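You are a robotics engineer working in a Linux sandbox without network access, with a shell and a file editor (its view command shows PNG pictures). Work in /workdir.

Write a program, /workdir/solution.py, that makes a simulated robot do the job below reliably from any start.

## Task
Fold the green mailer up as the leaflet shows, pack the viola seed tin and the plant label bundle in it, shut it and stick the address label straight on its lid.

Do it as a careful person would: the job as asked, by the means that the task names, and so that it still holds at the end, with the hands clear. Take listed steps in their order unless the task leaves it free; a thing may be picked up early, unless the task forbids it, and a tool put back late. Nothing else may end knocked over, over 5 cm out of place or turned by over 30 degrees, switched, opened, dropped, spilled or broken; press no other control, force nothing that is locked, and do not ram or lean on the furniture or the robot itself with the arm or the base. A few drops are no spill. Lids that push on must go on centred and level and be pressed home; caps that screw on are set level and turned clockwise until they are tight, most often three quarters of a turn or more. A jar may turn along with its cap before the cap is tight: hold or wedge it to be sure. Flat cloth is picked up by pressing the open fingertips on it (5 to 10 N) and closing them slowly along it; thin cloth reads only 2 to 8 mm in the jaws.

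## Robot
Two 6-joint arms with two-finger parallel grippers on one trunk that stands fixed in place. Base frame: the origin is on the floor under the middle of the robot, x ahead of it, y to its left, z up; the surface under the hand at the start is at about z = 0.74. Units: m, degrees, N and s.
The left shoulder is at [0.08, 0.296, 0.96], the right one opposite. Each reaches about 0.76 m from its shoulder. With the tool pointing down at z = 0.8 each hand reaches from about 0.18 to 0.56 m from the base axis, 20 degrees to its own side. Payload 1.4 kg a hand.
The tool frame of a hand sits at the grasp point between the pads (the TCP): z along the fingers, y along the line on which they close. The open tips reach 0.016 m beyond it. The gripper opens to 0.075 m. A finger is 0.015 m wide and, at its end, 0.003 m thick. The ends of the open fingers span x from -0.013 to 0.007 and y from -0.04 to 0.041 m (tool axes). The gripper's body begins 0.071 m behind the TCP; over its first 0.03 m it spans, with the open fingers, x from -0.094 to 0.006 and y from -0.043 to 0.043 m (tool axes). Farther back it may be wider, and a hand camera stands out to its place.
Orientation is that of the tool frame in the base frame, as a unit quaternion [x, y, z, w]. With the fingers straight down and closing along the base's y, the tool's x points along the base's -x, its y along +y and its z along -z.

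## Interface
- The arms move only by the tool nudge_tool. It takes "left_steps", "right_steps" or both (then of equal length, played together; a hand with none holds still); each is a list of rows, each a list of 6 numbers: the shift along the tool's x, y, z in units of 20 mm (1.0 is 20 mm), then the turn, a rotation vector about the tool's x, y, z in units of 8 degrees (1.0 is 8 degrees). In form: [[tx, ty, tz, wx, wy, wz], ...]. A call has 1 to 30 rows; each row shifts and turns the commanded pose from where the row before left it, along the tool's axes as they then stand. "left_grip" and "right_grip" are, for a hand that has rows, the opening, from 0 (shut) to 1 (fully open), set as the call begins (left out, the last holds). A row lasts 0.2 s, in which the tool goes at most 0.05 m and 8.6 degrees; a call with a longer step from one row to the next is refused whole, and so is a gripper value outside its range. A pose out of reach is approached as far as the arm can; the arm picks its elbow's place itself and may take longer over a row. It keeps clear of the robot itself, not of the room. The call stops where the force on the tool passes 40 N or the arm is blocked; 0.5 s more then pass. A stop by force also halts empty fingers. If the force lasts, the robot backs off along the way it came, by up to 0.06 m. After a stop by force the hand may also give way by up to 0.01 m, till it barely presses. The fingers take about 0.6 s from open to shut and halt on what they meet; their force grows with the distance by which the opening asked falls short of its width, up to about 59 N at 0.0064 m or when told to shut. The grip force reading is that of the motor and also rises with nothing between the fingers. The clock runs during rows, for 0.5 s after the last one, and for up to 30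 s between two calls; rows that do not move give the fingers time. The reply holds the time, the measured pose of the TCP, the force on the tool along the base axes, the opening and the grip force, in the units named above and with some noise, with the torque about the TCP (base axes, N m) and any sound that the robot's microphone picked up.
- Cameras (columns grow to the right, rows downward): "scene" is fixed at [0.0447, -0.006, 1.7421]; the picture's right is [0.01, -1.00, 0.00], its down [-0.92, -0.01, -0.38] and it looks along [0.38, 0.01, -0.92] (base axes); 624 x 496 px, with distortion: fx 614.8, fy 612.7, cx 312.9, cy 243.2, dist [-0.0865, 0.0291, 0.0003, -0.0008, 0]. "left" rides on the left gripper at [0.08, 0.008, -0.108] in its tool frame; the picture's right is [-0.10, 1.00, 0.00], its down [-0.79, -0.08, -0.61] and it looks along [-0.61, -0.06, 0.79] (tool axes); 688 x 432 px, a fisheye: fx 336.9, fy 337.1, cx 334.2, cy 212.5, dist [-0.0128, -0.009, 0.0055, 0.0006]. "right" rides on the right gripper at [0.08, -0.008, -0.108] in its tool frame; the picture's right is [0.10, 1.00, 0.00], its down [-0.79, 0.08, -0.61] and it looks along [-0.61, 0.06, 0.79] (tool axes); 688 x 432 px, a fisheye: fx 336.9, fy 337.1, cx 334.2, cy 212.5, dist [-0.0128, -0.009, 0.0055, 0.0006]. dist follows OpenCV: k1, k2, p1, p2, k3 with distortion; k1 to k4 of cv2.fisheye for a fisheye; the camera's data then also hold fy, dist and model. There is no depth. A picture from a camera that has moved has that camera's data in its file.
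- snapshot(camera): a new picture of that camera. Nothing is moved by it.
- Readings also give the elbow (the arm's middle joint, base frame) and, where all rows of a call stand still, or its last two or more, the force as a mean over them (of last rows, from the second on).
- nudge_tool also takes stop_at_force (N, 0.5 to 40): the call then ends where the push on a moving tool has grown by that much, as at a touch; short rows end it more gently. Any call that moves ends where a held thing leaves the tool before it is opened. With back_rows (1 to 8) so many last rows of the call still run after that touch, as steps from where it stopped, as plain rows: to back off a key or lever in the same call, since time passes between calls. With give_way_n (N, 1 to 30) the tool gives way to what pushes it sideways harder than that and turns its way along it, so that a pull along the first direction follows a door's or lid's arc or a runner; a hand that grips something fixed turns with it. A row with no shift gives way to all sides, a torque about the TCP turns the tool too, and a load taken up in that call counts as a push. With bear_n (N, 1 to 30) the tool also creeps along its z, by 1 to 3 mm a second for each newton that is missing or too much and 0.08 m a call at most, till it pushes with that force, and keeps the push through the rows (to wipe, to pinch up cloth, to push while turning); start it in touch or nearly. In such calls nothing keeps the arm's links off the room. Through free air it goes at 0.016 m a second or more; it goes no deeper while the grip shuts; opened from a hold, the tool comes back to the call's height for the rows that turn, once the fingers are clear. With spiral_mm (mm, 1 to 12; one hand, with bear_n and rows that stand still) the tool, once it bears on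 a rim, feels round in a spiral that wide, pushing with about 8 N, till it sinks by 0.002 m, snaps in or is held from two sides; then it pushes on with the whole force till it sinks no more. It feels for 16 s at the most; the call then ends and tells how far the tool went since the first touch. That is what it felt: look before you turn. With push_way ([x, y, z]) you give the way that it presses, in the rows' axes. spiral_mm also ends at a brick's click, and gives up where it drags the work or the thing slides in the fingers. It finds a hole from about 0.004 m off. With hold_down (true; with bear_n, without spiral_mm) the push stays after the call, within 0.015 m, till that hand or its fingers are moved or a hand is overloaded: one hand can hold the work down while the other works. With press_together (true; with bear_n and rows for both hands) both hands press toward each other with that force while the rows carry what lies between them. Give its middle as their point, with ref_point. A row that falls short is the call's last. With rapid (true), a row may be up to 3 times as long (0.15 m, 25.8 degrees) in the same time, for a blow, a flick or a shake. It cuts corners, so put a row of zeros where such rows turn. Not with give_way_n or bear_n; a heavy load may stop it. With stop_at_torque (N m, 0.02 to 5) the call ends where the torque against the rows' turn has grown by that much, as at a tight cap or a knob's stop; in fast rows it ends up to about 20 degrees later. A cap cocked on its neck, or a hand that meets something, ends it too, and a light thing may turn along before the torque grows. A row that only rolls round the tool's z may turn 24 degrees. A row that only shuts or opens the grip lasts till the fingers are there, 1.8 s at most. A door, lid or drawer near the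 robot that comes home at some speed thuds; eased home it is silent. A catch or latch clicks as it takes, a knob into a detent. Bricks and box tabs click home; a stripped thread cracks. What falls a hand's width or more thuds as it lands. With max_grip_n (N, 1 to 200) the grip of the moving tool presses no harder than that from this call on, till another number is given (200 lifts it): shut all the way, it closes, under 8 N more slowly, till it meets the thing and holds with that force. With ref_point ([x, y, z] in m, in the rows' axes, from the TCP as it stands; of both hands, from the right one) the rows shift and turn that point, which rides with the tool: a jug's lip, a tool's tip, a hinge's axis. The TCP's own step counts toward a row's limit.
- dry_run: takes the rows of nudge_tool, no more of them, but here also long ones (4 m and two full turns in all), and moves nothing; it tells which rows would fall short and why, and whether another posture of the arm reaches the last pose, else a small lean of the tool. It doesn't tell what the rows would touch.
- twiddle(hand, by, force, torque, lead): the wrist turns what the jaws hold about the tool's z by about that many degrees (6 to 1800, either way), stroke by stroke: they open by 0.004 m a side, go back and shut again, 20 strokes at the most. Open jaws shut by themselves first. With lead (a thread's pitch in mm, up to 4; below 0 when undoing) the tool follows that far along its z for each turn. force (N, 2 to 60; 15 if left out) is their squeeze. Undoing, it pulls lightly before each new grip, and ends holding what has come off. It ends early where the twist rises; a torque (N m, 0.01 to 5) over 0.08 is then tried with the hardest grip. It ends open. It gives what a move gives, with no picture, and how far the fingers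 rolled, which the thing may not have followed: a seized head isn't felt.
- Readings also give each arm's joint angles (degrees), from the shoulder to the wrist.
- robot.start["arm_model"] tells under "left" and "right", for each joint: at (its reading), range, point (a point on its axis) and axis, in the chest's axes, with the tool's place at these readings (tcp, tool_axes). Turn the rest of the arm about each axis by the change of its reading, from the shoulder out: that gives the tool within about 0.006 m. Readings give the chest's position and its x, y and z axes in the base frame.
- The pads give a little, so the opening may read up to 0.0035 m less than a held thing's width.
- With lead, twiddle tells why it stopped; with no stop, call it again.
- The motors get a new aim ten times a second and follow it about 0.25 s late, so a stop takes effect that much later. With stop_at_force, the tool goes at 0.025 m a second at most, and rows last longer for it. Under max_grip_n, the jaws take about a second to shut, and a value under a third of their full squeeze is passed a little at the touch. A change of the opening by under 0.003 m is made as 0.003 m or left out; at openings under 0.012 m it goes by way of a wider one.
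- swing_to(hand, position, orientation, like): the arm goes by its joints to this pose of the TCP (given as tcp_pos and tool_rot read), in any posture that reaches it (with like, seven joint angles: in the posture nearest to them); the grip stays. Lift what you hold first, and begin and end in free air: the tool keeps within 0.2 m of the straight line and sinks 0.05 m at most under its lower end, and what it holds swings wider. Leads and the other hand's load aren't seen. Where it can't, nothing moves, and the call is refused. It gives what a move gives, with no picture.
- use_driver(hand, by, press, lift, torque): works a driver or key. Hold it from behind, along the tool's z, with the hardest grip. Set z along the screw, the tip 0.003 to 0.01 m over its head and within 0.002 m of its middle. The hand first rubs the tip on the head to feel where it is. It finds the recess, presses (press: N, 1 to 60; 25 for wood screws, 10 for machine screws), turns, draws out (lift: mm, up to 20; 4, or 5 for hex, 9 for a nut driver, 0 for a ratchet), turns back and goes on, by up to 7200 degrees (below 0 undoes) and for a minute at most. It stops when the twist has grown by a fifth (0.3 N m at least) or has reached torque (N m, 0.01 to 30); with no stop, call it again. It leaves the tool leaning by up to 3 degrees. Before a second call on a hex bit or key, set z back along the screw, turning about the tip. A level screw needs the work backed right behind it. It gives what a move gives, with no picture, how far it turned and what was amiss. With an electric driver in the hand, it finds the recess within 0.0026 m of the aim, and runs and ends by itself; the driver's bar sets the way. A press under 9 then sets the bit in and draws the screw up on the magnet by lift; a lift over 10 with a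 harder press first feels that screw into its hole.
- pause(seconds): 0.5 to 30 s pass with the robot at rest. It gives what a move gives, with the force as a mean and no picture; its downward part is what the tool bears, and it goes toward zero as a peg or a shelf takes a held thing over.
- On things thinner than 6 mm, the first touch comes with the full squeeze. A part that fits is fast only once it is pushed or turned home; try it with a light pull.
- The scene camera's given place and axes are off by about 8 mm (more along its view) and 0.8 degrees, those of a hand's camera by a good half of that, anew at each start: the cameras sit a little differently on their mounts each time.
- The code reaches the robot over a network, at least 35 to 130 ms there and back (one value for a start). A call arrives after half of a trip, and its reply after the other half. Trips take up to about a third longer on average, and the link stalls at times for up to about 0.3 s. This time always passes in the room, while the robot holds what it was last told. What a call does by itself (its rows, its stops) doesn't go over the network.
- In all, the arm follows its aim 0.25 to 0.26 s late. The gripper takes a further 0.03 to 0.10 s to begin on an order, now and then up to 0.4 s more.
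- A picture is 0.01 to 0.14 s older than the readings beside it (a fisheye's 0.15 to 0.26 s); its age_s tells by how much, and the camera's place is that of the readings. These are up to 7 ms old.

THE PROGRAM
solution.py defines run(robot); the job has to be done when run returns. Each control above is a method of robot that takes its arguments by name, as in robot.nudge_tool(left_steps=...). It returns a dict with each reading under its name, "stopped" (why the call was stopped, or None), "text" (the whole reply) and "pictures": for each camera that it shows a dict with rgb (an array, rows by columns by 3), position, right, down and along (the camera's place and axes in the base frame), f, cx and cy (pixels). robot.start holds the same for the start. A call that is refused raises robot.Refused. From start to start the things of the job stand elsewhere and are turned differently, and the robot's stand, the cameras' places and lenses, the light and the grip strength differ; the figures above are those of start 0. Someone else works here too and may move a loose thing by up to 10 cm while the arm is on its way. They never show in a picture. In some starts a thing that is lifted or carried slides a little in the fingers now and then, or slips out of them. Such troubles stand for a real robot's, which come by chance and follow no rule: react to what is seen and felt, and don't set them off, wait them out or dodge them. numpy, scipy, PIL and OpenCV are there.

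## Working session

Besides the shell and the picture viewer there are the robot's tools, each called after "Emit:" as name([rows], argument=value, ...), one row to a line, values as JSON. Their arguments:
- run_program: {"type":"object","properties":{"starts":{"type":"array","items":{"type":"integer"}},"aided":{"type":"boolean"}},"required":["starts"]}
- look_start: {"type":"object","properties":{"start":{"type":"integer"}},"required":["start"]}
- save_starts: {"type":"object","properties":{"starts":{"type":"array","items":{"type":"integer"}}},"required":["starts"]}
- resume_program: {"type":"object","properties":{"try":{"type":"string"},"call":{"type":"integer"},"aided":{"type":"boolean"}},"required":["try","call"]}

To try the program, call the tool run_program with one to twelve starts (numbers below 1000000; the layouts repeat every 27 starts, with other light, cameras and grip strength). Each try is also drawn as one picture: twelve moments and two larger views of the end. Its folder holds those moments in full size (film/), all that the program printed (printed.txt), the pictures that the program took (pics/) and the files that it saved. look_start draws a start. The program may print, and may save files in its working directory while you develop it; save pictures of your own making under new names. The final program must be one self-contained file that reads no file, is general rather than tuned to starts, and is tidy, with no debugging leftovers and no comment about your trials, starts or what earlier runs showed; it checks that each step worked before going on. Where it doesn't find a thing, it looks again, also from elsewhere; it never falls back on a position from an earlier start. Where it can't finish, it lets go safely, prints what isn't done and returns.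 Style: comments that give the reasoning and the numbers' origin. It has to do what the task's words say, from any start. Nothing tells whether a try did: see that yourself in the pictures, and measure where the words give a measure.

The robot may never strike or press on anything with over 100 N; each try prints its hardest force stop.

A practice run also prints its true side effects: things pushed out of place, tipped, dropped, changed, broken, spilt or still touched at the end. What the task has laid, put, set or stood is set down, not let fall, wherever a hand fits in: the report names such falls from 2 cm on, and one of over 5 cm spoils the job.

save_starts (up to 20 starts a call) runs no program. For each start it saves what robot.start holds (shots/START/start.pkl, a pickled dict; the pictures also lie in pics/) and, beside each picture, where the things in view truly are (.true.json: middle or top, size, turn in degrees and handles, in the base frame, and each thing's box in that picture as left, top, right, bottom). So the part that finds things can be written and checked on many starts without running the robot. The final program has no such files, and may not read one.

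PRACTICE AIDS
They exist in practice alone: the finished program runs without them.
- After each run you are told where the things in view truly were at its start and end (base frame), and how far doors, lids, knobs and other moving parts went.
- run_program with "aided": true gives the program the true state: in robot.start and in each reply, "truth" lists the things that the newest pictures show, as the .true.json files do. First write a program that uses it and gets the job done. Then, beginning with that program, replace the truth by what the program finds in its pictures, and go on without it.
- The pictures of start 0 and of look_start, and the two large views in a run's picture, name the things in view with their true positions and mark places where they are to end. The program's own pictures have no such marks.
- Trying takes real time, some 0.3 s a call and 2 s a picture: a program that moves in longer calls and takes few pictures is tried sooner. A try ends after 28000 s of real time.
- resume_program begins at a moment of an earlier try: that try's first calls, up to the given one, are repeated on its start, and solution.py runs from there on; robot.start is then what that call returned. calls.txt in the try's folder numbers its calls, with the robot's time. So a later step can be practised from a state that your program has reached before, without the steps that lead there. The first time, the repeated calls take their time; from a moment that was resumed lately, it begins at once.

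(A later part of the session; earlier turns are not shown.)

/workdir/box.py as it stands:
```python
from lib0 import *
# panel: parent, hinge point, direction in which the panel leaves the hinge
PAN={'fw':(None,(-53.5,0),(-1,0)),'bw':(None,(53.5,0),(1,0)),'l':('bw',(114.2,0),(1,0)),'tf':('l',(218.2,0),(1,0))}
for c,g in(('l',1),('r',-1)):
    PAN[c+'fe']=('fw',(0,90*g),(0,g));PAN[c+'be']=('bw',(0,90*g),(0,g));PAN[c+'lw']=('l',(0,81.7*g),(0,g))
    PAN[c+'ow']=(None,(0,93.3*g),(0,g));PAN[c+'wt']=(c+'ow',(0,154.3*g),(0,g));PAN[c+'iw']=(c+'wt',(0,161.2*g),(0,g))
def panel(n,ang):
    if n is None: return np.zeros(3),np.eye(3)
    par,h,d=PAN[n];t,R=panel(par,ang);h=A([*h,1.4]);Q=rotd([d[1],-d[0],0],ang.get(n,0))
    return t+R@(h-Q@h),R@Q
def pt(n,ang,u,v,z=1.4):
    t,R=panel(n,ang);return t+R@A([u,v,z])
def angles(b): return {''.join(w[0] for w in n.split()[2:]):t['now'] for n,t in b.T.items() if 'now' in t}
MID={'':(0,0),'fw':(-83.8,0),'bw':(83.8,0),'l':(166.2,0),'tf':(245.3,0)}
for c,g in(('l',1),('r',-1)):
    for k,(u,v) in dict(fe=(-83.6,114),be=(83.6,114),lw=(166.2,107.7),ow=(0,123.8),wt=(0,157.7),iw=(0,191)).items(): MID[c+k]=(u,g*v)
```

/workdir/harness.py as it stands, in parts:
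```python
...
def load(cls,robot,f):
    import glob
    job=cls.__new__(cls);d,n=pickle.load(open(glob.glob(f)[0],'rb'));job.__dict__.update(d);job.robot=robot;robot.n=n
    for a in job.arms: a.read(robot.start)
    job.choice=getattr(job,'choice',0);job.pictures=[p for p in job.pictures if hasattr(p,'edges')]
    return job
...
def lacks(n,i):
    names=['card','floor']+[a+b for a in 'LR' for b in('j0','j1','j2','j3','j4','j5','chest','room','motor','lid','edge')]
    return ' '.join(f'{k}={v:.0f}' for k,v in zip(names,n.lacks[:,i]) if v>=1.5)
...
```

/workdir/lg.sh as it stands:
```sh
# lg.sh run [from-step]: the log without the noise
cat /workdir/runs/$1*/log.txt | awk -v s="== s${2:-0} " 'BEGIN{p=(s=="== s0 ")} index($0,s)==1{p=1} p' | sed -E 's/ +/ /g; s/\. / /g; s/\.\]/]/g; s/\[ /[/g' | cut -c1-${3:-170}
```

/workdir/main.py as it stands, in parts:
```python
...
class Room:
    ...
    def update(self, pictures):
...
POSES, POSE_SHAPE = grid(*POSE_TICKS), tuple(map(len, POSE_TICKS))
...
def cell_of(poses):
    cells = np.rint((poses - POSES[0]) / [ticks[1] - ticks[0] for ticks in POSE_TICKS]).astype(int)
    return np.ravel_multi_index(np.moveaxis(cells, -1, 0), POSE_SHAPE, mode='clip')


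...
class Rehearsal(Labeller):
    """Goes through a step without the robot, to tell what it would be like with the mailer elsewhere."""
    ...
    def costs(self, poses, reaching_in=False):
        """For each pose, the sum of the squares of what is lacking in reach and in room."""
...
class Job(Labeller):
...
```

View /workdir/v/a.png

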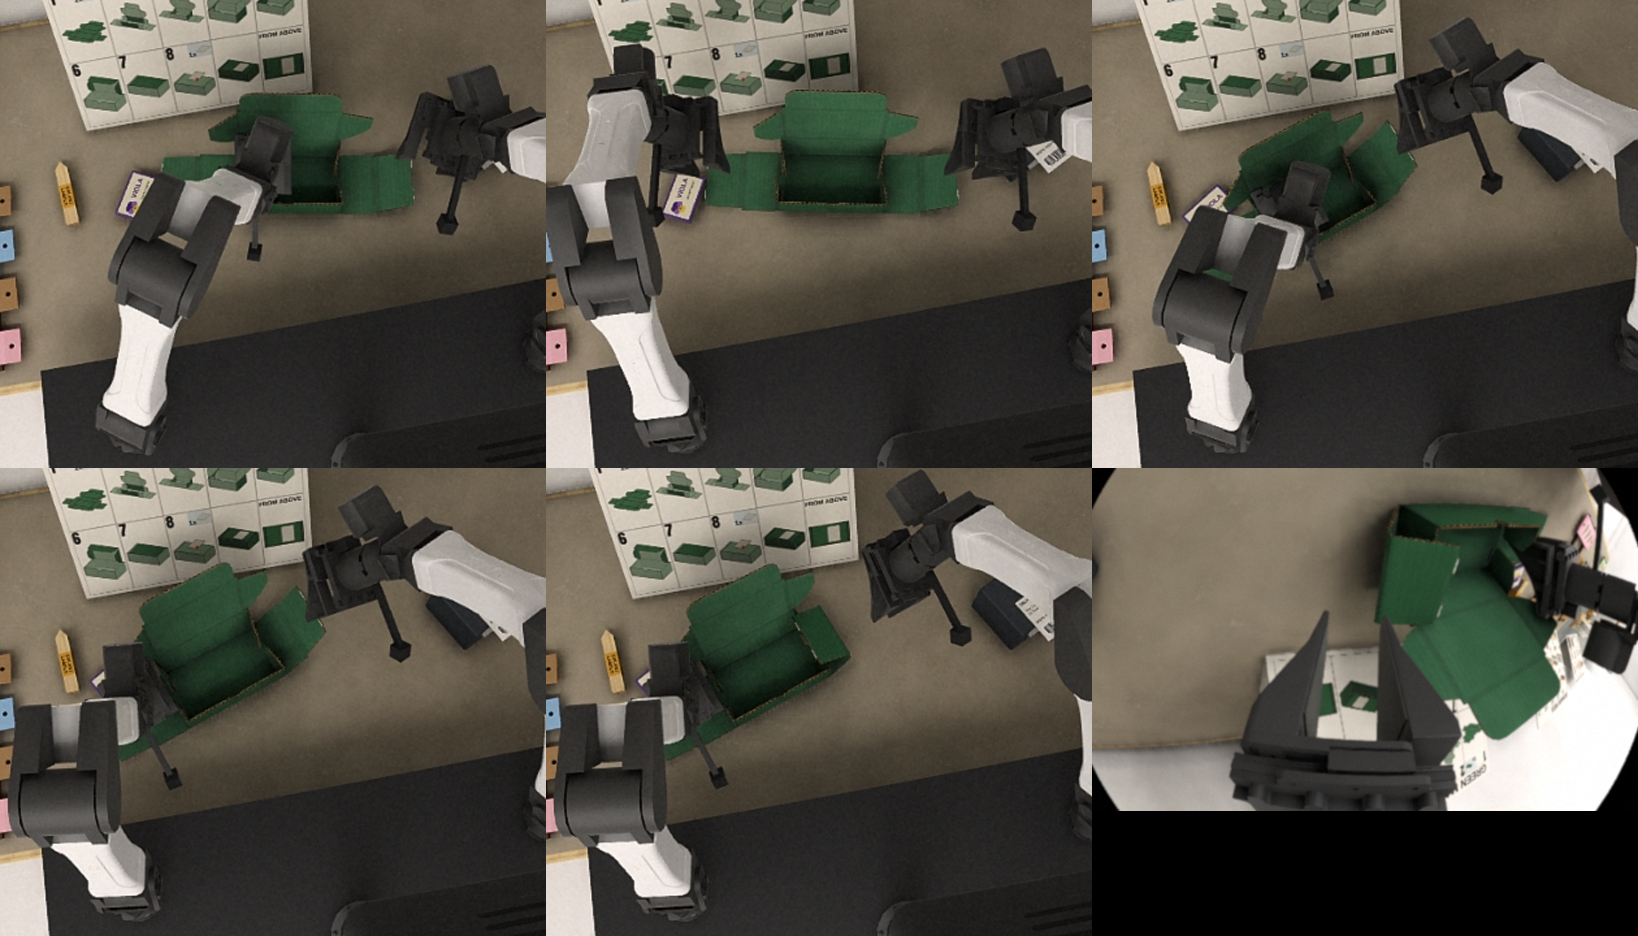

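```bash
cd /workdir && cat pl.py; cat harness.py; ls runs/115_start43*/
```

```text
"offline planner test from the s1 checkpoints: pl.py run..."
from harness import *
import glob
from multiprocessing import Pool
class Off(Job):
    def notice(s,*a): pass
    def planned(s,n,pose,x):
        if n is None: s.out.append('>'+','.join(f'{v:.0f}' for v in pose))
        else: n.costs(pose[None],x);s.last=lacks(n,0)
    def ways_to_shift(s):
        def w(f): return lambda job,*a: f(job,*a) if isinstance(job,Rehearsal) else setattr(job,'mailer',Mailer(a[-1],job.mailer.angles))
        return [(w(f),*r) for f,*r in super().ways_to_shift()]
def simulate(f):
    j=Off.__new__(Off);j.__dict__.update(pickle.load(open(f,'rb'))[0]);j.out=[];t=time.time();p0=j.mailer.pose.round()
    for i in range(1,15):
        title,step,opts=j.steps()[i];kw={}
        if step is Job.pack: step,opts,kw=Packer.stow,{(list(opts)[0][0],10):0},dict(reaching_in=True)
        elif step is Job.label: step=Labeller.stick;j.choice=j.hold_costs().argmin();j.out.append(f" h{j.hold_costs().argmin()}:{j.hold_costs().min():.0f}")
        j.out.append(f'|{i}');args=j.place_for(step,opts,**kw)
        j.out.append((args[0].name[0].upper() if len(opts)>1 else '')+(f'({j.last})' if j.last else ''))
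        r=Rehearsal(j,step,*args);j.mailer=Mailer(j.mailer.pose,r.mailer.angles);j.locked=r.locked
        if i==1: j.mailer=j.mailer.with_angles(**{args[0].own('wing'):30})
        if step is Packer.stow:
            j.room.times_bare+=2*j.room.under(args[0],170,120);del j.room.places[args[0]]
    return f"{f.split('/')[-2][9:]} {p0} {''.join(j.out)} {time.time()-t:.0f}s"
if __name__=='__main__':
    print('\n'.join(Pool(2).map(simulate,[f for r in sys.argv[1:] for f in sorted(glob.glob(f'/workdir/runs/{r}*/s1.ck'))],1)))
"dev harness: logging, checkpoints, truth"
import sys,os,pickle,time,traceback,numpy as np
sys.path.insert(0,'/workdir')
import main
from main import *
np.set_printoptions(suppress=True,linewidth=200,precision=1)
SHORT={'fw':'front','bw':'back','l':'lid','tf':'tuck'}
for c,s in(('l',''),('r','_r')):
    for k,v in dict(fe='front_ear',be='back_ear',lw='wing',ow='outer',wt='top',iw='inner').items(): SHORT[c+k]=v+s
LONG={v:k for k,v in SHORT.items()}
import box
MID={SHORT.get(k,'floor'):v for k,v in box.MID.items()}
def brief(an,low=2.5): return ' '.join(f'{LONG[k]}={v:.0f}' for k,v in an.items() if abs(v)>=low)
class Spy:
    def __init__(s,robot):
        s.robot=robot;s.start=robot.start;s.Refused=robot.Refused;s.n=0;s.T={};s.age={};s.f=open('log.txt','w');s.logs=[];s.upd(robot.start);s.clock=0;s.looks=[]
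    def say(s,*a): print(*a,file=s.f,flush=True)
    def upd(s,r):
        for t in r.get('truth',[]): s.T[t['name']]=t;s.age[t['name']]=s.n
    def __getattr__(s,name):
        def f(**k):
            try: r=getattr(s.robot,name)(**k)
            except s.robot.Refused as e: s.n+=1;s.say('  ! refused',s.n,name,str(e)[:150]);raise
            s.n+=1
            if name=='snapshot': s.upd(r)
            s.clock=r.get('clock',s.clock)
            for l in r['text'].split('\n'):
                if any(w in l for w in('heard','reach','short','stopped','leant','thud')): s.say('  !',s.n,l[:130])
            s.logs.append((name,k,{a:b for a,b in r.items() if a!='pictures'},s.n));return r
        return f
    def mailer(s,prior,age=3):
        "true mailer from the middles of its panels; unseen creases keep the prior"
        an=dict(prior.angles);obs={};known=set()
        for n,t in s.T.items():
            if s.n-s.age[n]<age and n.startswith('green mailer') and 'inside' not in n and 'centre' in t:
                k=SHORT.get(''.join(w[0] for w in n.split()[2:]),'floor');obs[k]=np.array(t['centre'])*1000
                if 'now' in t: an[k]=t['now'];known.add(k)
        if len(obs)<2: return prior,known
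        free=[k for k in CREASES if k not in known];a0=np.array([an[k] for k in free],float)
        def res(x):
            a=dict(an,**dict(zip(free,x[3:])));o,R=flat_frame(*x[:3])
            return np.r_[np.concatenate([R@spot(k,*MID[k],**a)+o-p for k,p in obs.items()]),(x[3:]-a0)*0.01]
        x=least_squares(res,np.r_[prior.pose,a0]).x
        return Mailer(x[:3],dict(an,**dict(zip(free,x[3:])))),known
def slim(p):
    "a picture small enough to keep"
    q=Picture.__new__(Picture);q.__dict__.update({k:v for k,v in p.__dict__.items() if k in('focal','middle','fisheye','lens','eye','axes','told','table_colour')})
    return dict(q.__dict__,raw=cv2.imencode('.png',p.raw)[1],arm=p.arm.name if p.arm else None)
def unslim(d):
    p=Picture(dict(f=d['focal'][0],fy=d['focal'][1],cx=d['middle'][0],cy=d['middle'][1],model='fisheye' if d['fisheye'] else '',dist=d['lens'],position=d['eye']/1000,right=d['axes'][:,0],down=d['axes'][:,1],along=d['axes'][:,2],rgb=cv2.imdecode(d['raw'],1)),d['table_colour'])
    p.raw=cv2.imdecode(d['raw'],1);p.arm=d['arm'];return p
def dev(cls,cheat=True,marks=True):
    class Dev(cls):
        def picture(s,camera,shot=None):
            shot=shot or s.call('snapshot',camera=camera)['pictures'][camera]
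            p=super().picture(camera,shot);p.raw=shot['rgb'];return p
        def true(s,age=3):
            s.truth,s.known=s.robot.mailer(getattr(s,'truth',s.mailer),age);return s.truth
        def track(s,pictures,spans,unsure):
            true=s.true(3);prior=s.mailer;t=time.time()
            m=true if cheat else super().track(pictures,spans,unsure)
            s.robot.looks.append(dict(n=s.robot.n,pictures=[slim(p) for p in pictures],spans=spans,prior=(prior.pose,prior.angles),true=(true.pose,true.angles),known=s.known,got=(m.pose,m.angles),locked=set(s.locked)))
            if not hasattr(s,'bias'): s.bias=m.pose-true.pose
            e=m.pose-true.pose-s.bias;bad=' '.join(f'{LONG[k]}={m.angles[k]:.0f}({true.angles[k]:.0f})' for k in CREASES if k in s.known and k not in s.locked and abs(m.angles[k]-true.angles[k])>6)
            s.robot.say(s.robot.n,'LOOK',np.round(m.pose).astype(int),s.changed(m.angles),*(['POSE',e] if norm(e*[1,1,2])>3.5 else []),*(['ERR',bad] if bad else []),*([f'ex {x:.2f}'] if (x:=explained(m,pictures))<0.85 else []))
            return m
        def true_frame(s,name,z=TABLE_Z):
            t=s.robot.T[name];c=np.array(t['centre'])*1000
            return flat_frame(c[0],c[1],t['yaw']+(0 if t['size'][0]>t['size'][1] else 90),z)
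        def tell(s,*names):
            o,ax=s.true().frame
            for n in names:
                t=s.robot.T[n];s.robot.say('     ',n,(np.array(t['centre'])*1000-o)@ax,'yaw',round(t['yaw']-s.truth.pose[2],1),'tilt',t['tilt'],'age',s.robot.n-s.robot.age[n])
        def changed(s,an):
            old=getattr(s,'said',{});new={k:v for k,v in an.items() if abs(v-old.get(k,0))>=2.5};s.said={**old,**new}
            return brief(new,0)
        def mark(s,tag):
            if not marks: return
            s.robot.snapshot(camera='scene');t=s.true(1);b=getattr(s,'bias',np.zeros(3));d=s.mailer.frame[1].T@(t.frame[0]+b*[1,1,0]-s.mailer.frame[0])
            hands=' '.join(f"{a.name[0].upper()}{np.round(s.at(a)).astype(int)}{np.round(s.at(a)-s.aimed_at(a)).astype(int)}g{a.gap:.1f}" for a in s.arms if s.at(a)[1]<185 or s.at(a)[2]<100)
            s.robot.say(s.robot.n,' ',tag,s.changed({k:t.angles[k] for k in s.known}),'| d',np.round(d[:2]),round(t.pose[2]+b[2]-s.mailer.pose[2]),hands)
    return Dev
def save(job,name):
    d={k:v for k,v in job.__dict__.items() if k!='robot' and not callable(v)}
    pickle.dump((d,job.robot.n),open(f'{name}.ck','wb'));job.robot.say('== checkpoint',name,'call',job.robot.n,'clock',job.robot.clock)
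def load(cls,robot,f):
    import glob
    job=cls.__new__(cls);d,n=pickle.load(open(glob.glob(f)[0],'rb'));job.__dict__.update(d);job.robot=robot;robot.n=n
    for a in job.arms: a.read(robot.start)
    job.choice=getattr(job,'choice',0);job.pictures=[p for p in job.pictures if hasattr(p,'edges')]
    return job
def guard(spy,f):
    try: f()
    except Exception: spy.say(traceback.format_exc()[-700:])
    finally: pickle.dump(spy.logs,open('logs.pkl','wb'));pickle.dump(spy.looks,open('looks.pkl','wb'))
LACKS=['card','path','floor']+[a+b for a in 'LR' for b in('j0','j1','j2','j3','j4','j5','chest','room','edge')]
def lacks(n,i):
    names=['card','floor']+[a+b for a in 'LR' for b in('j0','j1','j2','j3','j4','j5','chest','room','motor','lid','edge')]
    return ' '.join(f'{k}={v:.0f}' for k,v in zip(names,n.lacks[:,i]) if v>=1.5)
class Stop(Exception): pass
def devjob(marks=True,until=None,troubles=99):
    class J(dev(Job,False,marks)):
        def planned(s,n,pose,x):
            if n is None: s.robot.say('   plan ->',pose,*(['for',x] if norm(pose-x) else []))
            elif n.costs(pose[None],x)[0]>4: s.robot.say('   plan',pose.round(),lacks(n,0))
        def attempt(s,title,*a,**k):
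            i=len(s.done)
            if until is not None and i>until: raise Stop
            if i: save(s,f's{i}',title)
            return super().attempt(title,*a,**k)
        def report(s,text):
            s.robot.say(s.robot.n,'TROUBLE',text);print(s.robot.n,text);s.ntroubles=getattr(s,'ntroubles',0)+1
            if s.ntroubles>troubles: raise Stop
    return J
def save(job,name,title=''):
    d={k:v for k,v in job.__dict__.items() if k not in('robot','ntroubles') and not callable(v)}
    d['pictures']=d.get('pictures',[])[:1]
    pickle.dump((d,job.robot.n),open(f'{name}.ck','wb'));job.robot.say('==',name,title,'call',job.robot.n,'clock',job.robot.clock,'MB',__import__('resource').getrusage(0).ru_maxrss//1024)
def guard(spy,f):
    try: f()
    except Stop: pass
    except Exception: spy.say(traceback.format_exc()[-700:]);print('CRASH')
    finally: pickle.dump(spy.logs,open('logs.pkl','wb'));pickle.dump(spy.looks,open('looks.pkl','wb'))
def full(robot,ck=None,**k):
    spy=Spy(robot);J=devjob(**k)
    def f():
        j=load(J,spy,f'/workdir/runs/{ck[0]}*/{ck[1]}.ck') if ck else J(spy)
        j.finish()
    guard(spy,f)
calls.txt
film
film.png
log.txt
logs.pkl
looks.pkl
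pics
printed.txt
s1.ck
s2.ck
s3.ck
s4.ck
s5.ck
s6.ck
solution.py
```

```bash
cd /workdir && cat > g28.py <<'F'
from harness import *
import glob
j=Job.__new__(Job);j.__dict__.update(pickle.load(open(glob.glob('runs/115_start43*/s6.ck')[0],'rb'))[0])
j.pictures=[p for p in j.pictures if hasattr(p,'edges')]
print({k.name:(np.round(v[0]),round(np.degrees(np.arctan2(v[1][1,0],v[1][0,0])))) for k,v in j.room.places.items()})
j.room.update(j.pictures)
for arm in j.arms:
    n=Rehearsal(j,Job.fold_side,arm)
    c=n.costs(POSES);cs=ndimage.uniform_filter(c.reshape(POSE_SHAPE),3).ravel()
    for name,x in(('raw',c),('smooth',cs)):
        for i in np.argsort(x)[:4]:
            n.costs(POSES[i][None]);print(arm.name,name,POSES[i],round(c[i]),round(cs[i]),lacks(n,0))
    for p in([380,135,20],[410,15,-12],[386,138,20],[416,18,-11]):
        p=np.array(p,float);k=n.costs(p[None]);print(p,k,round(cs[cell_of(p)]),lacks(n,0))
im=np.zeros(j.room.top.shape+(3,),np.uint8);im[j.room.top]=90
for k,(h,f) in enumerate(j.room.obstacles.items()): im[f<0,k]=255
cv2.imwrite('v/a.png',cv2.resize(im[::-1,::-1],None,fx=4,fy=4,interpolation=0))
F
python g28.py
```

```text
{'viola seed tin': (array([435., 277., 740.]), -27), 'plant label bundle': (array([458., 401., 740.]), 7), 'address label': (array([ 402., -341.,  740.]), 26)}
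left raw [410.  90.  28.] 366 467 Lchest=19
left raw [390.  75.  24.] 369 529 Lj3=2 Lchest=19
left raw [410. 105.  28.] 372 476 Lj3=3 Lchest=19
left raw [390.  60.  24.] 374 538 Lchest=19 Lmotor=3
left smooth [410.  90.  28.] 366 467 Lchest=19
left smooth [410.  75.  28.] 378 470 Lchest=19 Lmotor=4
left smooth [410. 105.  28.] 372 476 Lj3=3 Lchest=19
left smooth [410.  60.  28.] 381 484 Lj2=2 Lchest=19 Lmotor=4
[380. 135.  20.] [459.7] 576 card=2 Lj3=10 Lchest=19
[410.  15. -12.] [17704.7] 18224 Lj2=108 Lj3=28 Lroom=44 Lmotor=58
[386. 138.  20.] [496.4] 586 card=4 Lj3=11 Lchest=19
[416.  18. -11.] [18676.5] 20988 Lj2=109 Lj3=28 Lroom=46 Lmotor=61
right raw [370.  90.  12.] 16 272 card=2 Rj2=2 Rroom=3
right raw [370.  75.  12.] 54 266 Rroom=7
right raw [370. 105.  12.] 57 352 card=2 Rj2=2 Rmotor=7
right raw [360.  90.  12.] 65 214 Lchest=6 Rchest=6
right smooth [420.  15. -12.] 118 152 Rroom=11
right smooth [410.  15. -12.] 125 153 Rchest=3 Rroom=11
right smooth [370.  90.   8.] 107 158 card=9 Rchest=6
right smooth [360.  90.   8.] 110 159 card=4 Lchest=2 Rchest=9
[380. 135.  20.] [4036.5] 4358 card=2 Lchest=3 Rj2=52 Rj3=9 Rroom=20 Rmotor=29
[410.  15. -12.] [124.9] 153 Rchest=3 Rroom=11
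[386. 138.  20.] [4628.7] 5409 card=3 Rj2=57 Rj3=9 Rroom=22 Rmotor=28
[416.  18. -11.] [116.4] 152 Rroom=11
```

View /workdir/v/a.png

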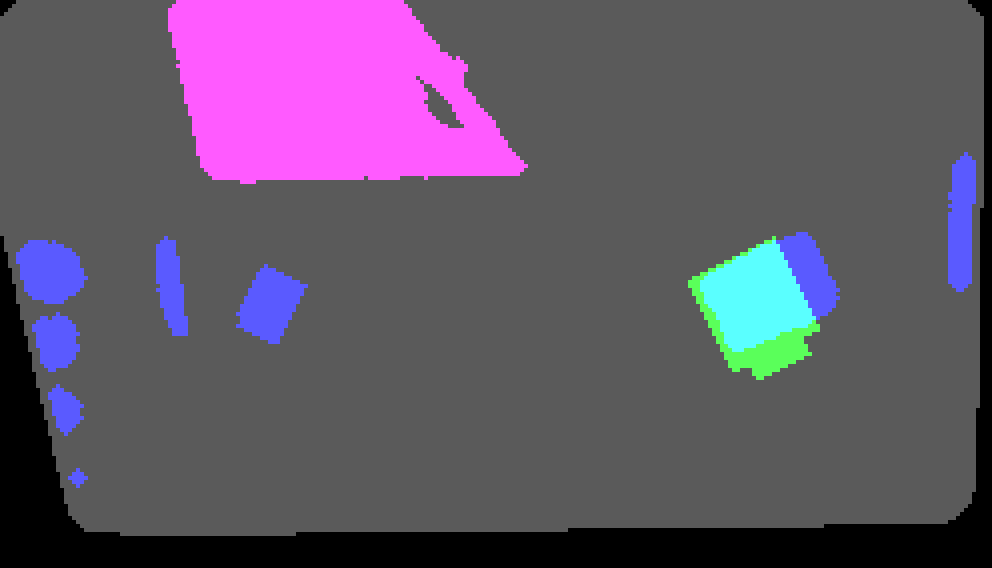

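```bash
cd /workdir && cat src/9_label.py; sh lg.sh 115_start28 14 200; cat runs/115_start28*/printed.txt; cat w4.py
```

```text
# ---------------------------------------------------------------------------- the label

LABEL_PLACE = vec(-1, 19, 61)  # on the shut lid as the leaflet shows it, in the right hand's mirrored frame
LOOSE_LABEL = LABEL._replace(height=0)  # off its feeder
LABEL_END = vec(-LABEL.length / 2, 0, LABEL.height)  # the end that hangs over the feeder
# Ways to hold it: turned between the pads, and with the hand rolled over. The last two bring the
# wrist to its end over the lid, which counts against them.
LABEL_HOLDS = [about(Y, twist) @ about(Z, flip) for twist, flip in ((0, 0), (15, 0), (-15, 0), (30, 0), (-15, 180), (0, 180))]
HOLD_COSTS = (0, 1.5, 3, 4.5, 8, 10)
# From that end: above it, before it, on it, and three points of the way up.
PEEL = [LABEL_END + vec(u, 0, z) for u, z in ((-20, 60), (-10, 4), (15, 2), (12, 15), (7, 40), (0, 90))]


def on_label(lean, hold):
    """The right hand's jaws, one above the other, for a label that lies along u."""
    return leaning(lean, 0, -90) @ hold


class Labeller(Packer):
    """The address label, from its feeder onto the lid."""

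    def __init__(self, robot):
        super().__init__(robot)
        self.choice = 0  # of the holds

    def hold_costs(self):
        """What each hold lacks at the feeder, in degrees from the joints' ends and mm from the trunk.
        A wall stands at the table's right end, so the arm had better not stick out far either."""
        arm, costs = self.right, []
        for hold, cost in zip(LABEL_HOLDS, HOLD_COSTS):
            postures = [arm.joints_at(To(point, on_label(42, hold)), self.room.places[LABEL]) for point in PEEL]
            room = min(arm.chest_room(chest_guards(*arm.told_pose(q))) for q in postures)
            out = max((radii - centres[:, 1]).max() for centres, radii in map(arm.balls, postures))
            costs.append(cost + max(0, 10 - leeway(np.array(postures)).min()) + max(0, 10 - room) + max(0, out - 555) / 3)
        return np.array(costs)

    def peel(self):
        """Pinch the end that hangs over the feeder and lift the label off from that end."""
        arm, turn, (above, before, on, *way_up) = self.right, on_label(42, LABEL_HOLDS[self.choice]), PEEL

        def approach(frame):
            self.check(self.hold_costs()[self.choice] < self.hold_costs().min() + 10, 'the feeder was moved')
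            self.go(arm, To(above, turn), frame=frame, gap=34, stride=35, still=1)

        frame = self.hover(LABEL, approach)
        self.go(arm, To(before, turn), To(on), frame=frame, stride=10, still=1)
        self.pinch(arm, 20, between=(-1, 2))
        self.grip = Grip(LABEL, frame, on, turn, 42)
        self.go(arm, *map(To, way_up), frame=frame, stride=10, still=1)

    def lay(self, hold):
        """The far end touches first; the rest is lowered about it, so that it cannot land askew."""
        arm, free, aside = self.right, LABEL.length / 2 - PEEL[2][0], 0  # free is the length beyond the fingertips

        def held(slope, lean, off=-1):
            return To(LABEL_PLACE + vec(LABEL.length / 2, aside, off) - free * about(Y, slope) @ X, on_label(lean, hold))

        self.go(arm, To(vec(0, 150, 175), on_label(50, hold)), held(37, 58, 45), held(37, 58, 12), stride=25, still=1)
        picture, middle = self.picture('scene'), MIRROR @ held(37, 58, 12).point + (free - LABEL.length / 2) * about(Y, 37) @ X
        seen = self.sight_at(LOOSE_LABEL, [picture], middle, 25, about(Y, 37))
        self.mark(f'score {seen.score:.2f} {seen.shift} {seen.yaw:.1f}')
        if seen.score < 0.65 and self.notice(LABEL, [picture], 130):
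            self.grip = None
            raise Trouble('the label stayed on its feeder')
        # It may have slid or swivelled between the pads. A turn of under 3 degrees is as likely the picture's error.
        if seen.score > 0.65 and abs(seen.yaw) < 30:
            swivel = seen.yaw * (abs(seen.yaw) > 3)
            hold, aside = about(Y, swivel) @ hold, seen.shift[1] - (free - LABEL.length / 2) * np.sin(np.radians(swivel))
            free += 0.8 * seen.shift[0]
            self.go(arm, held(37, 58, 12), still=1)
        self.go(arm, held(37, 58), stride=4, still=1)
        self.mark('touch')
        self.go(arm, held(28, 60), held(18, 62), held(10, 62), held(4, 62), stride=4, still=1)
        self.mark('down')

    def let_go_of_label(self):
        """The glue holds on to the lower finger, so the left hand pins the label meanwhile."""
        middle = MIRROR @ LABEL_PLACE + vec(12, 4, 0)
        self.go(self.left, To(vec(20, 120, 160), leaning(-5, -30, -90)), To(middle + 40 * Z), To(middle + 8 * Z), gap=0)
        self.go(self.left, To(middle, rows=3), To(push=-8 * Z, rows=3))
        self.mark('pinned')
        start = self.aimed_at(self.right) + 6 * leaning(62, 0, -90)[:, 1]
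        self.go(self.right, To(start, rows=2), gap=12, still=2)
        self.grip, self.loose = None, []
        self.go(self.right, To(start - 35 * X), stride=4)
        self.mark('out')
        self.go(self.right, To(start + vec(-40, 20, 40)), READY)
        self.unpin(self.left, READY)

    def rub_label(self):
        arm = self.right
        for u, v in ((15, 18), (15, -18), (33, 0), (-10, 0), (-33, 0), (-33, -20), (-33, 20)):
            point = LABEL_PLACE + vec(u, v, 0)
            self.go(arm, To(point + 18 * Z, leaning(12, -10)), To(point, rows=4), To(push=-5 * Z, rows=2), To(rows=1),
                    To(point + 18 * Z, push=0, rows=2), gap=0)
        self.ready(arm)

    def stick(self):
        if LABEL in self.loose:
            self.lay(LABEL_HOLDS[self.choice])
            self.let_go_of_label()
        self.rub_label()

    def inspect(self):
        """The label has to show on the lid, wholly within it and straight, and the lid has to be shut."""
        self.confirm(self.right, lid=SHUT)
        seen = self.sight_at(LOOSE_LABEL, self.pictures, MIRROR @ LABEL_PLACE, 40)
        self.mark(f'score {seen.score:.2f} {seen.shift} {seen.yaw:.1f}')
        if seen.score < 0.6:
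            self.loose.append(LABEL)
            raise Trouble('the label does not show on the lid')
        # The lid is 104 mm deep, which leaves the label 10 mm at either end.
        if abs(seen.yaw) > 5 or abs(seen.shift[0]) > 10:
            print(f'Not well done: the label is {abs(seen.yaw):.0f} degrees askew and {norm(seen.shift):.0f} mm off its place.')

    def label(self):
        if LABEL in self.loose and not self.carrier():
            self.notice(LABEL, self.pictures, 130)
            self.choice = self.hold_costs().argmin()
            self.mark(f'hold {self.choice}')
            self.place_for(Labeller.stick, {(): 0})
            self.peel()
        self.stick()
        self.inspect()


== s14 stick on the label call 551 clock 1076.5 MB 478
552 hold 3 l=91 riw=87 rwt=92 | d [-0 -3] 0 L[-9 175 128][-3 2 -4]g52.2
557 pinched | d [-0 -3] 0 L[-9 175 128][-4 2 -4]g52.2 R[-119 447 86][4 4 9]g0.3
561 score 0.65 [23.1 -6.8 -0 ] 31.7 | d [-0 -3] 0 L[-9 175 128][-4 2 -4]g52.2 R[-14 20 117][0 1 2]g0.3
563 touch | d [-0 -3] 0 L[-9 175 128][-4 2 -4]g52.2 R[-14 20 103][0 1 1]g0.3
565 down | d [-0 -2] -1 L[-9 175 128][-4 2 -4]g52.2 R[-25 19 78][3 0 13]g0.3
568 pinned | d [-0 -2] -1 L[7 -15 67][-4 0 6]g0.0 R[-25 18 78][3 -1 13]g0.3
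571 out | d [-2 -1] -2 L[6 -16 64][-5 -1 3]g0.0 R[-60 19 74][0 0 4]g12.3
 ! 572 right hand out of reach, approached as far as the arm can: row 8 (row 8: the arm would meet the other arm; short by 0.011 m and 7.
 ! 573 right hand out of reach, approached as far as the arm can: row 1 (row 1: the arm would meet the other arm; short by 0.01 m and 7.0
 ! 574 right hand out of reach, approached as far as the arm can: row 1 (row 1: the arm would meet the other arm; short by 0.01 m and 7.0
 ! 575 right hand out of reach, approached as far as the arm can: row 1 (row 1: the arm would meet the other arm; short by 0.01 m and 7.0
 ! 576 right hand out of reach, approached as far as the arm can: row 1 (row 1: the arm would meet the other arm; short by 0.012 m and 8.
 ! 577 right hand out of reach, approached as far as the arm can: row 1 (row 1: the arm would meet the other arm; short by 0.013 m and 8.
 ! 578 right hand out of reach, approached as far as the arm can: row 1 (row 1: the arm would meet the other arm; short by 0.012 m and 7.
 ! 579 right hand out of reach, approached as far as the arm can: row 1 (row 1: the arm would meet the other arm; short by 0.014 m and 9.
 ! 580 right hand out of reach, approached as far as the arm can: row 1 (row 1: the arm would meet the other arm; short by 0.013 m and 8.
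 ! 581 right hand out of reach, approached as far as the arm can: row 1 (row 1: the arm would meet the other arm; short by 0.012 m and 8.
 ! 582 right hand out of reach, approached as far as the arm can: row 1 (row 1: the arm would meet the other arm; short by 0.014 m and 8.
 ! 583 right hand out of reach, approached as far as the arm can: row 1 (row 1: the arm would meet the other arm; short by 0.013 m and 8.
 ! 584 right hand out of reach, approached as far as the arm can: row 1 (row 1: the arm would meet the other arm; short by 0.013 m and 8.
 ! 585 right hand out of reach, approached as far as the arm can: row 1 (row 1: the arm would meet the other arm; short by 0.013 m and 8.
 ! 586 right hand out of reach, approached as far as the arm can: row 1 (row 1: the arm would meet the other arm; short by 0.014 m and 8.
600 LOOK [382 17 1] l=88 tf=88 rlw=90 rwt=82 riw=98 ex 0.74
601 score 0.79 [4.3 -2 0 ] 5.4 l=92 riw=87 rwt=92 | d [-0 -2] 0 
Not well done: the label is 5 degrees askew and 5 mm off its place.
The mailer is folded, packed, shut and labelled.
import pickle,glob,sys,re,numpy as np
for d in sorted(sum([glob.glob(f'runs/{r}_*') for r in sys.argv[1:]],[])):
    try: L=pickle.load(open(d+'/logs.pkl','rb'))
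    except Exception: continue
    last={};out=[]
    for nm,k,r,m in L:
        if nm!='snapshot': continue
        for t in r.get('truth',[]):
            if t['name'] in('viola seed tin','plant label bundle','address label','label feeder') and 'centre' in t:
                c=1000*np.array(t['centre']);p=last.get(t['name'])
                if p is not None and np.linalg.norm(c-p[0])>5 and abs(c[2]-p[0][2])<1 and c[2] not in (751,802) and (c[2]<750 or c[2]>770 and t['name'][0] in 'al'): out.append(f"{t['name'].split()[-1]} {np.linalg.norm(c-p[0]):.0f}mm@{p[1]}-{m}")
                last[t['name']]=c,m
    sc=re.findall(r'score (0\.\d\d \[.*?\] -?\d+\.\d)',open(d+'/log.txt').read())
    print(d[5:].ljust(12),*out,'|',*[re.sub(r' +',' ',s) for s in sc])
```

```bash
cd /workdir && cat src/8_pack.py; sh lg.sh 115_start37 8 200 | head -40
```

```text
# ---------------------------------------------------------------------------- packing and shutting

# The fingers thicken to 15 mm at the rim's height and the upright lid leaves the wrist little
# room. So the tin goes to the back with the hand leaning away from the lid, and the bundle before it.
BERTHS = {TIN: (vec(15, -10, 0), 14), BUNDLE: (vec(-25, -5, 0), -3)}
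GRIP_HEIGHT = 7  # of the fingertips above the thing's underside
IN_THE_JAWS = 0.45  # with the fingers beside it, a thing only correlates by about 0.65
LANE = 265  # the v at which a hand, turned any way, passes the lid's wing
SHUT = 83  # the pictures put a shut lid at 85 to 89 degrees, and one that has sprung up under 80

Grip = namedtuple('Grip', 'thing frame point turn pitch')


def on_lid(lid, turn, force=0, off=0):
    return To(spot('lid', TUCK_U - 29, 10, -off, back=90, lid=lid), turn, -force * Z)


class Packer(Folder):
    """From the finished tray to the shut box."""

    def __init__(self, robot):
        super().__init__(robot)
        self.grip = None

    def grip_for(self, thing, frame):
        """The most nearly upright grip across a thing that is in reach and clear of the mailer."""
        arm, card = self.left, self.mailer.dots()
        options = []
        for pitch, roll, flip in grid((0, 10, 20, 35), (0, -12, 12, -24, 24), (0, 180)):
            turn = about(Z, flip) @ about(X, roll) @ leaning(pitch, 0)
            q = arm.joints_at(To(GRIP_HEIGHT * Z, turn), frame)
            centres, radii = arm.balls(q)
            room = (np.minimum(norm(centres[:, None] - card).min(1), self.room.clearance(centres)) - radii).min()
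            room = min(room, arm.chest_room(chest_guards(*arm.told_pose(q))))
            spare = min(leeway(q).min(), leeway(arm.joints_at(To(-85 * turn[:, 2], turn), frame)).min() + 8)
            cost = pitch + 1.2 * abs(roll) + 5 * max(0, 14 - spare) + 3 * max(0, 15 - room) - spare / 10
            options.append((cost, Grip(thing, frame, GRIP_HEIGHT * Z, turn, pitch)))
        return min(options, key=lambda option: option[0])[1]

    def by_the_lane(self, end, turn, height):
        """A way for the left hand round the lid's wing; it turns while it is well clear."""
        start = self.at(self.left)
        if norm((end - start)[:2]) < 40 and norm(rotvec_of(self.mailer.frame[1] @ turn @ self.left.aim[1].T)) < 0.5:
            return []
        return [To(vec(start[0], max(start[1], LANE), height)), To(vec(end[0], max(end[1], LANE), height), turn)]

    def carrier(self):
        """The hand that has a thing in it. The pads give a little, so the opening reads up to 3.5 mm short."""
        if self.grip and (self.grip.thing is LABEL or abs(self.left.gap + 1 - self.grip.thing.width) < 4):
            return self.hand_for(self.grip.thing)
        return None

    def put_back(self):
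        """Set down what is in the hand where it was taken from."""
        arm, grip = self.carrier(), self.grip
        self.go(arm, To(grip.point + 100 * Z, grip.turn), To(grip.point + 15 * Z), To(grip.point, rows=4), frame=grip.frame)
        self.go(arm, To(rows=3), To(grip.point - 70 * grip.turn[:, 2]), frame=grip.frame, gap=min(OPEN, arm.gap + 20))
        self.grip = None

    def pick(self, thing):
        arm, gap, grips = self.left, min(OPEN, thing.width + 22), []

        def approach(frame):
            grips.append(self.grip_for(thing, frame))
            origin, axes = self.mailer.frame
            turn = axes.T @ frame[1] @ grips[-1].turn
            above = (frame[0] - origin) @ axes + GRIP_HEIGHT * Z - 90 * turn[:, 2]
            self.go(arm, *self.by_the_lane(above, turn, 105), To(above, turn), gap=gap, stride=35, still=1)

        frame = self.hover(thing, approach)
        grip = grips[-1]._replace(frame=frame)
        # With a sideways lean, one open finger hangs lower than the other.
        low = max(GRIP_HEIGHT, 2 + gap / 2 * abs(grip.turn[2, 1]))
        self.go(arm, To(low * Z - 25 * grip.turn[:, 2], grip.turn), To(low * Z, rows=4), frame=frame, still=1)
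        self.go(arm, To(GRIP_HEIGHT * Z, rows=3), frame=frame, gap=0, squeeze=25, still=4)
        seen = locate(thing, self.picture(arm.name), frame, 60)
        self.mark(f'gripped score {seen.score:.2f} {seen.shift} {seen.yaw:.0f}')
        self.check(seen.score > IN_THE_JAWS and abs(seen.shift[0]) < 12, f'the {thing.name} is not in the middle of the jaws')
        self.grip = grip
        self.check(self.carrier(), f'the jaws missed the {thing.name}')

    def stow(self, thing, pitch):
        """It is carried just high enough to pass over what lies about, and lifted beside the tray."""
        arm, (berth, lean) = self.left, BERTHS[thing]
        turn = about(Y, -lean) @ leaning(0, -pitch, -90)
        # The lower edge of the tilted thing meets the floor first.
        seat = berth + (THICKNESS + GRIP_HEIGHT + thing.width / 2 * abs(np.sin(np.radians(lean)))) * Z
        above, beside = seat + 72 * about(Y, -lean) @ Z, vec(-10, 195, 44)
        start = self.at(arm)
        if start[1] > 110 or start[0] > 60:
            self.go(arm, To(vec(*start[:2], max(start[2], 44))), *self.by_the_lane(beside, turn, 44), To(beside, turn), stride=25)
            self.check(self.carrier(), f'the {thing.name} slipped from the jaws')
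            self.go(arm, To(beside + 41 * Z))
        self.go(arm, To(above, turn), stride=25, still=1)
        seen = self.sight_at(thing, [self.picture(arm.name)], above - GRIP_HEIGHT * Z, 40, about(Y, -lean))
        self.mark(f'above score {seen.score:.2f} {seen.shift} {seen.yaw:.0f}')
        slid = seen.shift[1] * Y * (seen.score > IN_THE_JAWS)
        self.go(arm, To(above - slid), To(0.2 * above + 0.8 * seat - slid), To(seat - slid - 1 * Z, rows=4), stride=10, still=1)
        self.mark('seated')
        self.check(self.carrier(), f'the {thing.name} slipped from the jaws')
        self.go(arm, gap=thing.width + 5.5, still=3)
        self.grip = None
        if thing is TIN:  # it now lies under the rear finger, and the front one can push it home
            self.go(arm, To(vec(-4, berth[1], 13), rows=4), tip=finger(-21), gap=42, still=1)
            self.mark('pushed')
            self.go(arm, To(vec(-10, berth[1], 16)), tip=finger(-21))
        self.go(arm, To(above + 15 * Z), stride=12, still=1)

    def in_tray(self, thing, pictures):
        seen = self.sight_at(thing, pictures, THICKNESS * Z, 45)
        self.mark(f'score {seen.score:.2f} {seen.shift}')
        return seen.score

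    def pack(self, thing):
        """One that has slipped from the jaws may have landed in the tray."""
        arm = self.left
        if self.carrier() or self.in_tray(thing, self.pictures) < thing.sure:
            if not self.carrier():
                self.place_for(Packer.stow, {(thing, 10): 0}, reaching_in=True)
                self.pick(thing)
            self.stow(thing, self.grip.pitch)
            from_above = self.picture(arm.name)
            self.go(arm, To(vec(-20, 150, 110)))
            self.ready(arm)
            self.look()
            self.check(self.in_tray(thing, [from_above]) > 0.5, f'the {thing.name} does not show in the tray')
        self.loose.remove(thing)
        del self.room.places[thing]

    def fold_tuck(self, arm, farthest=145):
        """Pinched from the side and rolled over its crease; a push would only shut the lid."""
        self.hold_side(self.other(arm))
        now, approach = self.angles(arm), unit(vec(0.02, 1, 0.25))

        def on_tuck(angle, away=0):
            angles = dict(back=now['back'], lid=now['lid'], tuck=angle)
            point, turn = jaws_on('tuck', TUCK_U + 33, 55, approach, -1, **angles)
            # Beyond a right angle, a push on the flap no longer bends the lid.
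            return To(point + away * approach, turn, np.interp(angle, (85, 115), (0, 7)) * facing('tuck', **angles))

        halfway = To(vec(20, 180, 230), pointing(-unit(vec(0, 1, 1.2)), -X))
        # The wrist's roll ends short of an unfolded flap, so the jaws begin 20 degrees on.
        first = max(20, now['tuck'])
        self.go(arm, halfway, on_tuck(now['tuck'], 60)._replace(turn=on_tuck(first).turn), gap=44, stride=30)
        self.go(arm, To(on_tuck(now['tuck']).point), stride=12, still=1)
        self.pinch(arm, 40, on_tuck(first)._replace(rows=4))
        self.expect(arm, lid=4, tuck=70)
        self.go(arm, *[on_tuck(a) for a in np.linspace(first, farthest, 14)[1:]], still=1)
        self.hold_still(arm, 15)
        self.go(arm, *[on_tuck(a) for a in np.linspace(farthest, 0.58 * farthest, 7)[1:]])
        self.go(arm, To(rows=2), on_tuck(0.58 * farthest, 60), gap=26)
        self.go(arm, halfway._replace(point=vec(0, 200, 190)), READY, stride=30)
        self.leave_side(self.other(arm))
        self.confirm(arm, tuck=52)

    def fold_wing(self, arm, farthest=145):
        """It should come to rest at a right angle: beyond 95 degrees it is in the tuck flap's way."""
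        self.hold_side(self.other(arm))
        now = self.angles(arm)

        def behind(angle, share=1.0, off=4):
            # The lid gives some degrees under the push.
            angles = dict(back=now['back'], lid=now['lid'] + 4 * share * np.cos(np.radians(angle)), wing=angle)
            return To(spot('wing', 166, WING_V + 40, -off, **angles), leaning(np.interp(angle, (0, 150), (-5, 38)), -50),
                      4 * share * facing('wing', **angles))

        # The finger is 20 mm wide at its end, and the lid's lean is only known to 5 degrees.
        start, clear = behind(min(0, now['wing']), 0, 26), behind(80, 0, 20).point
        self.go(arm, To(vec(10, 200, 140), start.turn), To(start.point + vec(3, 45, 30)), start, gap=0, still=1)
        self.expect(arm, wing=92)
        self.go(arm, *[behind(a) for a in np.linspace(8, farthest, 15)], still=1)
        self.mark('wing')
        self.wait(15)
        self.go(arm, *[behind(a, (a - 85) / (farthest - 85)) for a in np.linspace(farthest, 85, 5)], To(clear, push=0), To(clear + vec(-10, 70, 30)),
                READY)
        self.leave_side(self.other(arm))
        self.confirm(arm, wing=80)

    def tuck_in(self, arm):
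        """The flap only clears the front wall when bent beyond 106 degrees. One fingertip presses on
        it and so brings the lid down; the other then comes on the lid, and the fork holds the corner bent."""
        now = self.angles(arm)

        def on_tuck(lid, tuck, lean, force=0, off=0, rows=2):
            return To(spot('tuck', TUCK_U + 25, 10, -off, back=now['back'], lid=max(lid, now['lid']), tuck=tuck),
                      leaning(lean, -10, -90), -force * Z, rows)

        def front(gap):
            return vec(3, -gap / 2 - 1, 16)

        def rear(gap):
            return vec(3, gap / 2, 16)

        lid, tuck = now['lid'], now['tuck']
        self.go(arm, To(vec(0, 170, 220), leaning(6, -10, -90)), on_tuck(lid, tuck, 6, 0, 35, None), on_tuck(lid, tuck, 6, 0, 8),
                tip=front(40), gap=40, stride=30)
        self.go(arm, on_tuck(lid, tuck, 6), on_tuck(lid, max(tuck, 88), 6, 3), on_tuck(lid + 2, 100, 6, 6),
                on_tuck(lid + 7, 108, 6, 8.5), tip=front(40), still=1)
        self.mark('press')
        self.go(arm, *[on_tuck(max(a, lid + 10), *rest) for a, *rest in ((20, 108, 6, 7), (32, 103, 6, 5), (43, 100, 8, 4))],
                tip=front(40), still=1)
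        self.mark('43')
        self.go(arm, on_tuck(48, 120, 17, 3.5, rows=3), tip=front(28), gap=28, still=2)
        self.mark('fork')
        self.go(arm, on_tuck(60, 120, 26, 3, rows=3), tip=front(28), still=1)
        self.mark('60')
        for gap in (28, 22, 16):  # a flap that has landed on the wall's top keeps the hand up, and is bent more
            self.go(arm, on_tuck(74, 118, 34, 3, rows=3), tip=front(28), gap=gap, still=1)
            self.mark('in')
            if inside := self.at(arm)[2] < self.aimed_at(arm)[2] + 11:
                break
        self.check(inside, 'the tuck flap did not clear the front wall')
        # Let go now, the lid would spring up again. So the rear finger stays on it while the hand
        # turns upright, which lifts the front finger out. Once that is above the wall the jaws
        # open wide, or else the corner may stay wedged in them.
        self.go(arm, on_lid(78, leaning(34, -10, -90), 3)._replace(rows=2), on_lid(79, leaning(17, -10, -90), 5),
                tip=rear(34), gap=34, still=1)
        self.mark('half')
        self.go(arm, on_lid(79, leaning(8, -10, -90), 5)._replace(rows=2), on_lid(79, leaning(-4, -10, -90), 5),
                tip=rear(52), gap=52, still=1)
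        self.mark('upright')
        self.press_home(arm, leaning(-4, -10, -90), rear(52))

    def press_home(self, arm, turn, tip):
        """The flap's friction on the front wall then keeps the lid shut."""
        self.expect(arm, lid=91, tuck=88)
        self.go(arm, on_lid(90, turn, 5)._replace(rows=5), on_lid(90, turn, 10)._replace(rows=3), tip=tip, still=1)
        self.mark('pressed')
        self.wait(15)
        self.go(arm, on_lid(90, turn), on_lid(90, turn, off=60), READY, tip=tip)
        self.confirm(arm, lid=SHUT)

    def press_lid(self, arm):
        lid, turn = self.angles(arm)['lid'] + self.angles(arm)['back'] - 90, leaning(8, -5)
        self.go(arm, on_lid(lid, turn, off=50), on_lid(lid, turn, off=8), gap=0)
        self.press_home(arm, turn, TIP)

    def shut(self, arm):
        if self.angles(arm)['lid'] < 64:
            self.tuck_in(arm)
        else:
            self.press_lid(arm)
        self.lock(arm, wing=90, wing_r=90, tuck=88)


== s8 pack the seed tin call 413 clock 804.0 MB 479
414 score 0.30 [7.7 -8.3 0 ] rwt=86 | d [-1 0] 0 
 plan [446 -37 -13] Llid=7
 plan -> [410 -45 12]
419 pinched fw=89 | d [-1 -4] 0 L[-13 87 31][2 -2 1]g8.8
427 LOOK [406 -45 12] fw=92 rwt=82
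433 gripped score 0.58 [-0.5 -0.5 0 ] 0 rwt=86 fw=89 | d [-1 -1] 0 L[117 423 4][-2 0 -3]g54.5
438 above score 0.64 [0.4 -4 0 ] -90 | d [-1 -1] 0 L[-4 -11 85][-2 -1 -1]g54.5
440 seated | d [-1 -1] 0 L[12 -5 13][-3 1 -2]g54.5
443 pushed | d [-0 -1] 0 L[15 -9 16][-1 1 -3]g55.3
451 LOOK [407 -45 11] fw=92 rwt=82
452 score 0.40 [-4 -44.2 0 ] rwt=86 | d [-1 -1] 0 
452 TROUBLE While trying to pack the seed tin: the viola seed tin does not show in the tray.
470 LOOK [407 -46 11] rwt=82
471 score 0.34 [10.3 -21.7 0 ] rwt=86 | d [-0 -0] 0 
 ! 472 heard: thud
482 gripped score 0.54 [-2 16 0] -1 fw=89 | d [0 -9] -10 L[-13 144 17][6 -12 10]g0.0
482 TROUBLE While trying to pack the seed tin: the jaws missed the viola seed tin.
501 LOOK [409 -54 2] fw=92 tf=6 llw=-12 rlw=4 rwt=82
502 score 0.32 [10 -28.2 0 ] rwt=86 rlw=-1 llw=-14 tf=0 | d [-0 -0] -1 
 plan [409 -54 2] card=15 Llid=3
 plan -> [390 -105 0]
507 pinched fw=89 | d [-1 3] 0 R[-11 88 32][4 -2 2]g9.0
515 LOOK [386 -105 0] fw=92 rwt=82
 plan [386 -105 0] card=2 Llid=2
521 gripped score 0.57 [-0 -0.5 0 ] -0 | d [-0 1] 0 L[-17 217 7][-1 0 0]g54.5
526 above score 0.44 [-3.8 6.1 -0 ] 89 fw=89 | d [-0 1] 0 L[-7 -4 78][-4 6 -8]g54.5
528 seated | d [-0 0] 0 L[15 -12 18][0 -2 2]g54.5
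531 pushed | d [1 1] -1 L[17 -12 26][1 -2 7]g42.4
539 LOOK [387 -104 -1] fw=92
540 score 0.78 [22.6 -16.8 0 ] | d [-0 -1] 0 
== s9 pack the label bundle call 540 clock 1000.9 MB 479
541 score 0.22 [11.5 0.4 0 ] | d [-0 -1] 0 
 plan [387 -104 -1] Lj2=6 Llid=16
 plan -> [420 -45 28]
546 pinched fw=89 | d [-0 -4] 0 L[-13 87 33][2 -2 3]g8.8
554 LOOK [417 -45 28] fw=92
 plan [417 -45 28] Lchest=4 Llid=4
560 gripped score 0.72 [1.5 1 0 ] 0 fw=89 | d [-1 -1] 0 L[335 243 7][2 0 0]g21.3 R[-58 184 122][2 -2 2]g30.0
565 above score 0.67 [0.7 6 0 ] 89 | d [-1 -1] 0 L[-21 -2 80][1 3 -2]g21.3 R[-59 184 122][2 -3 2]g30.0
```

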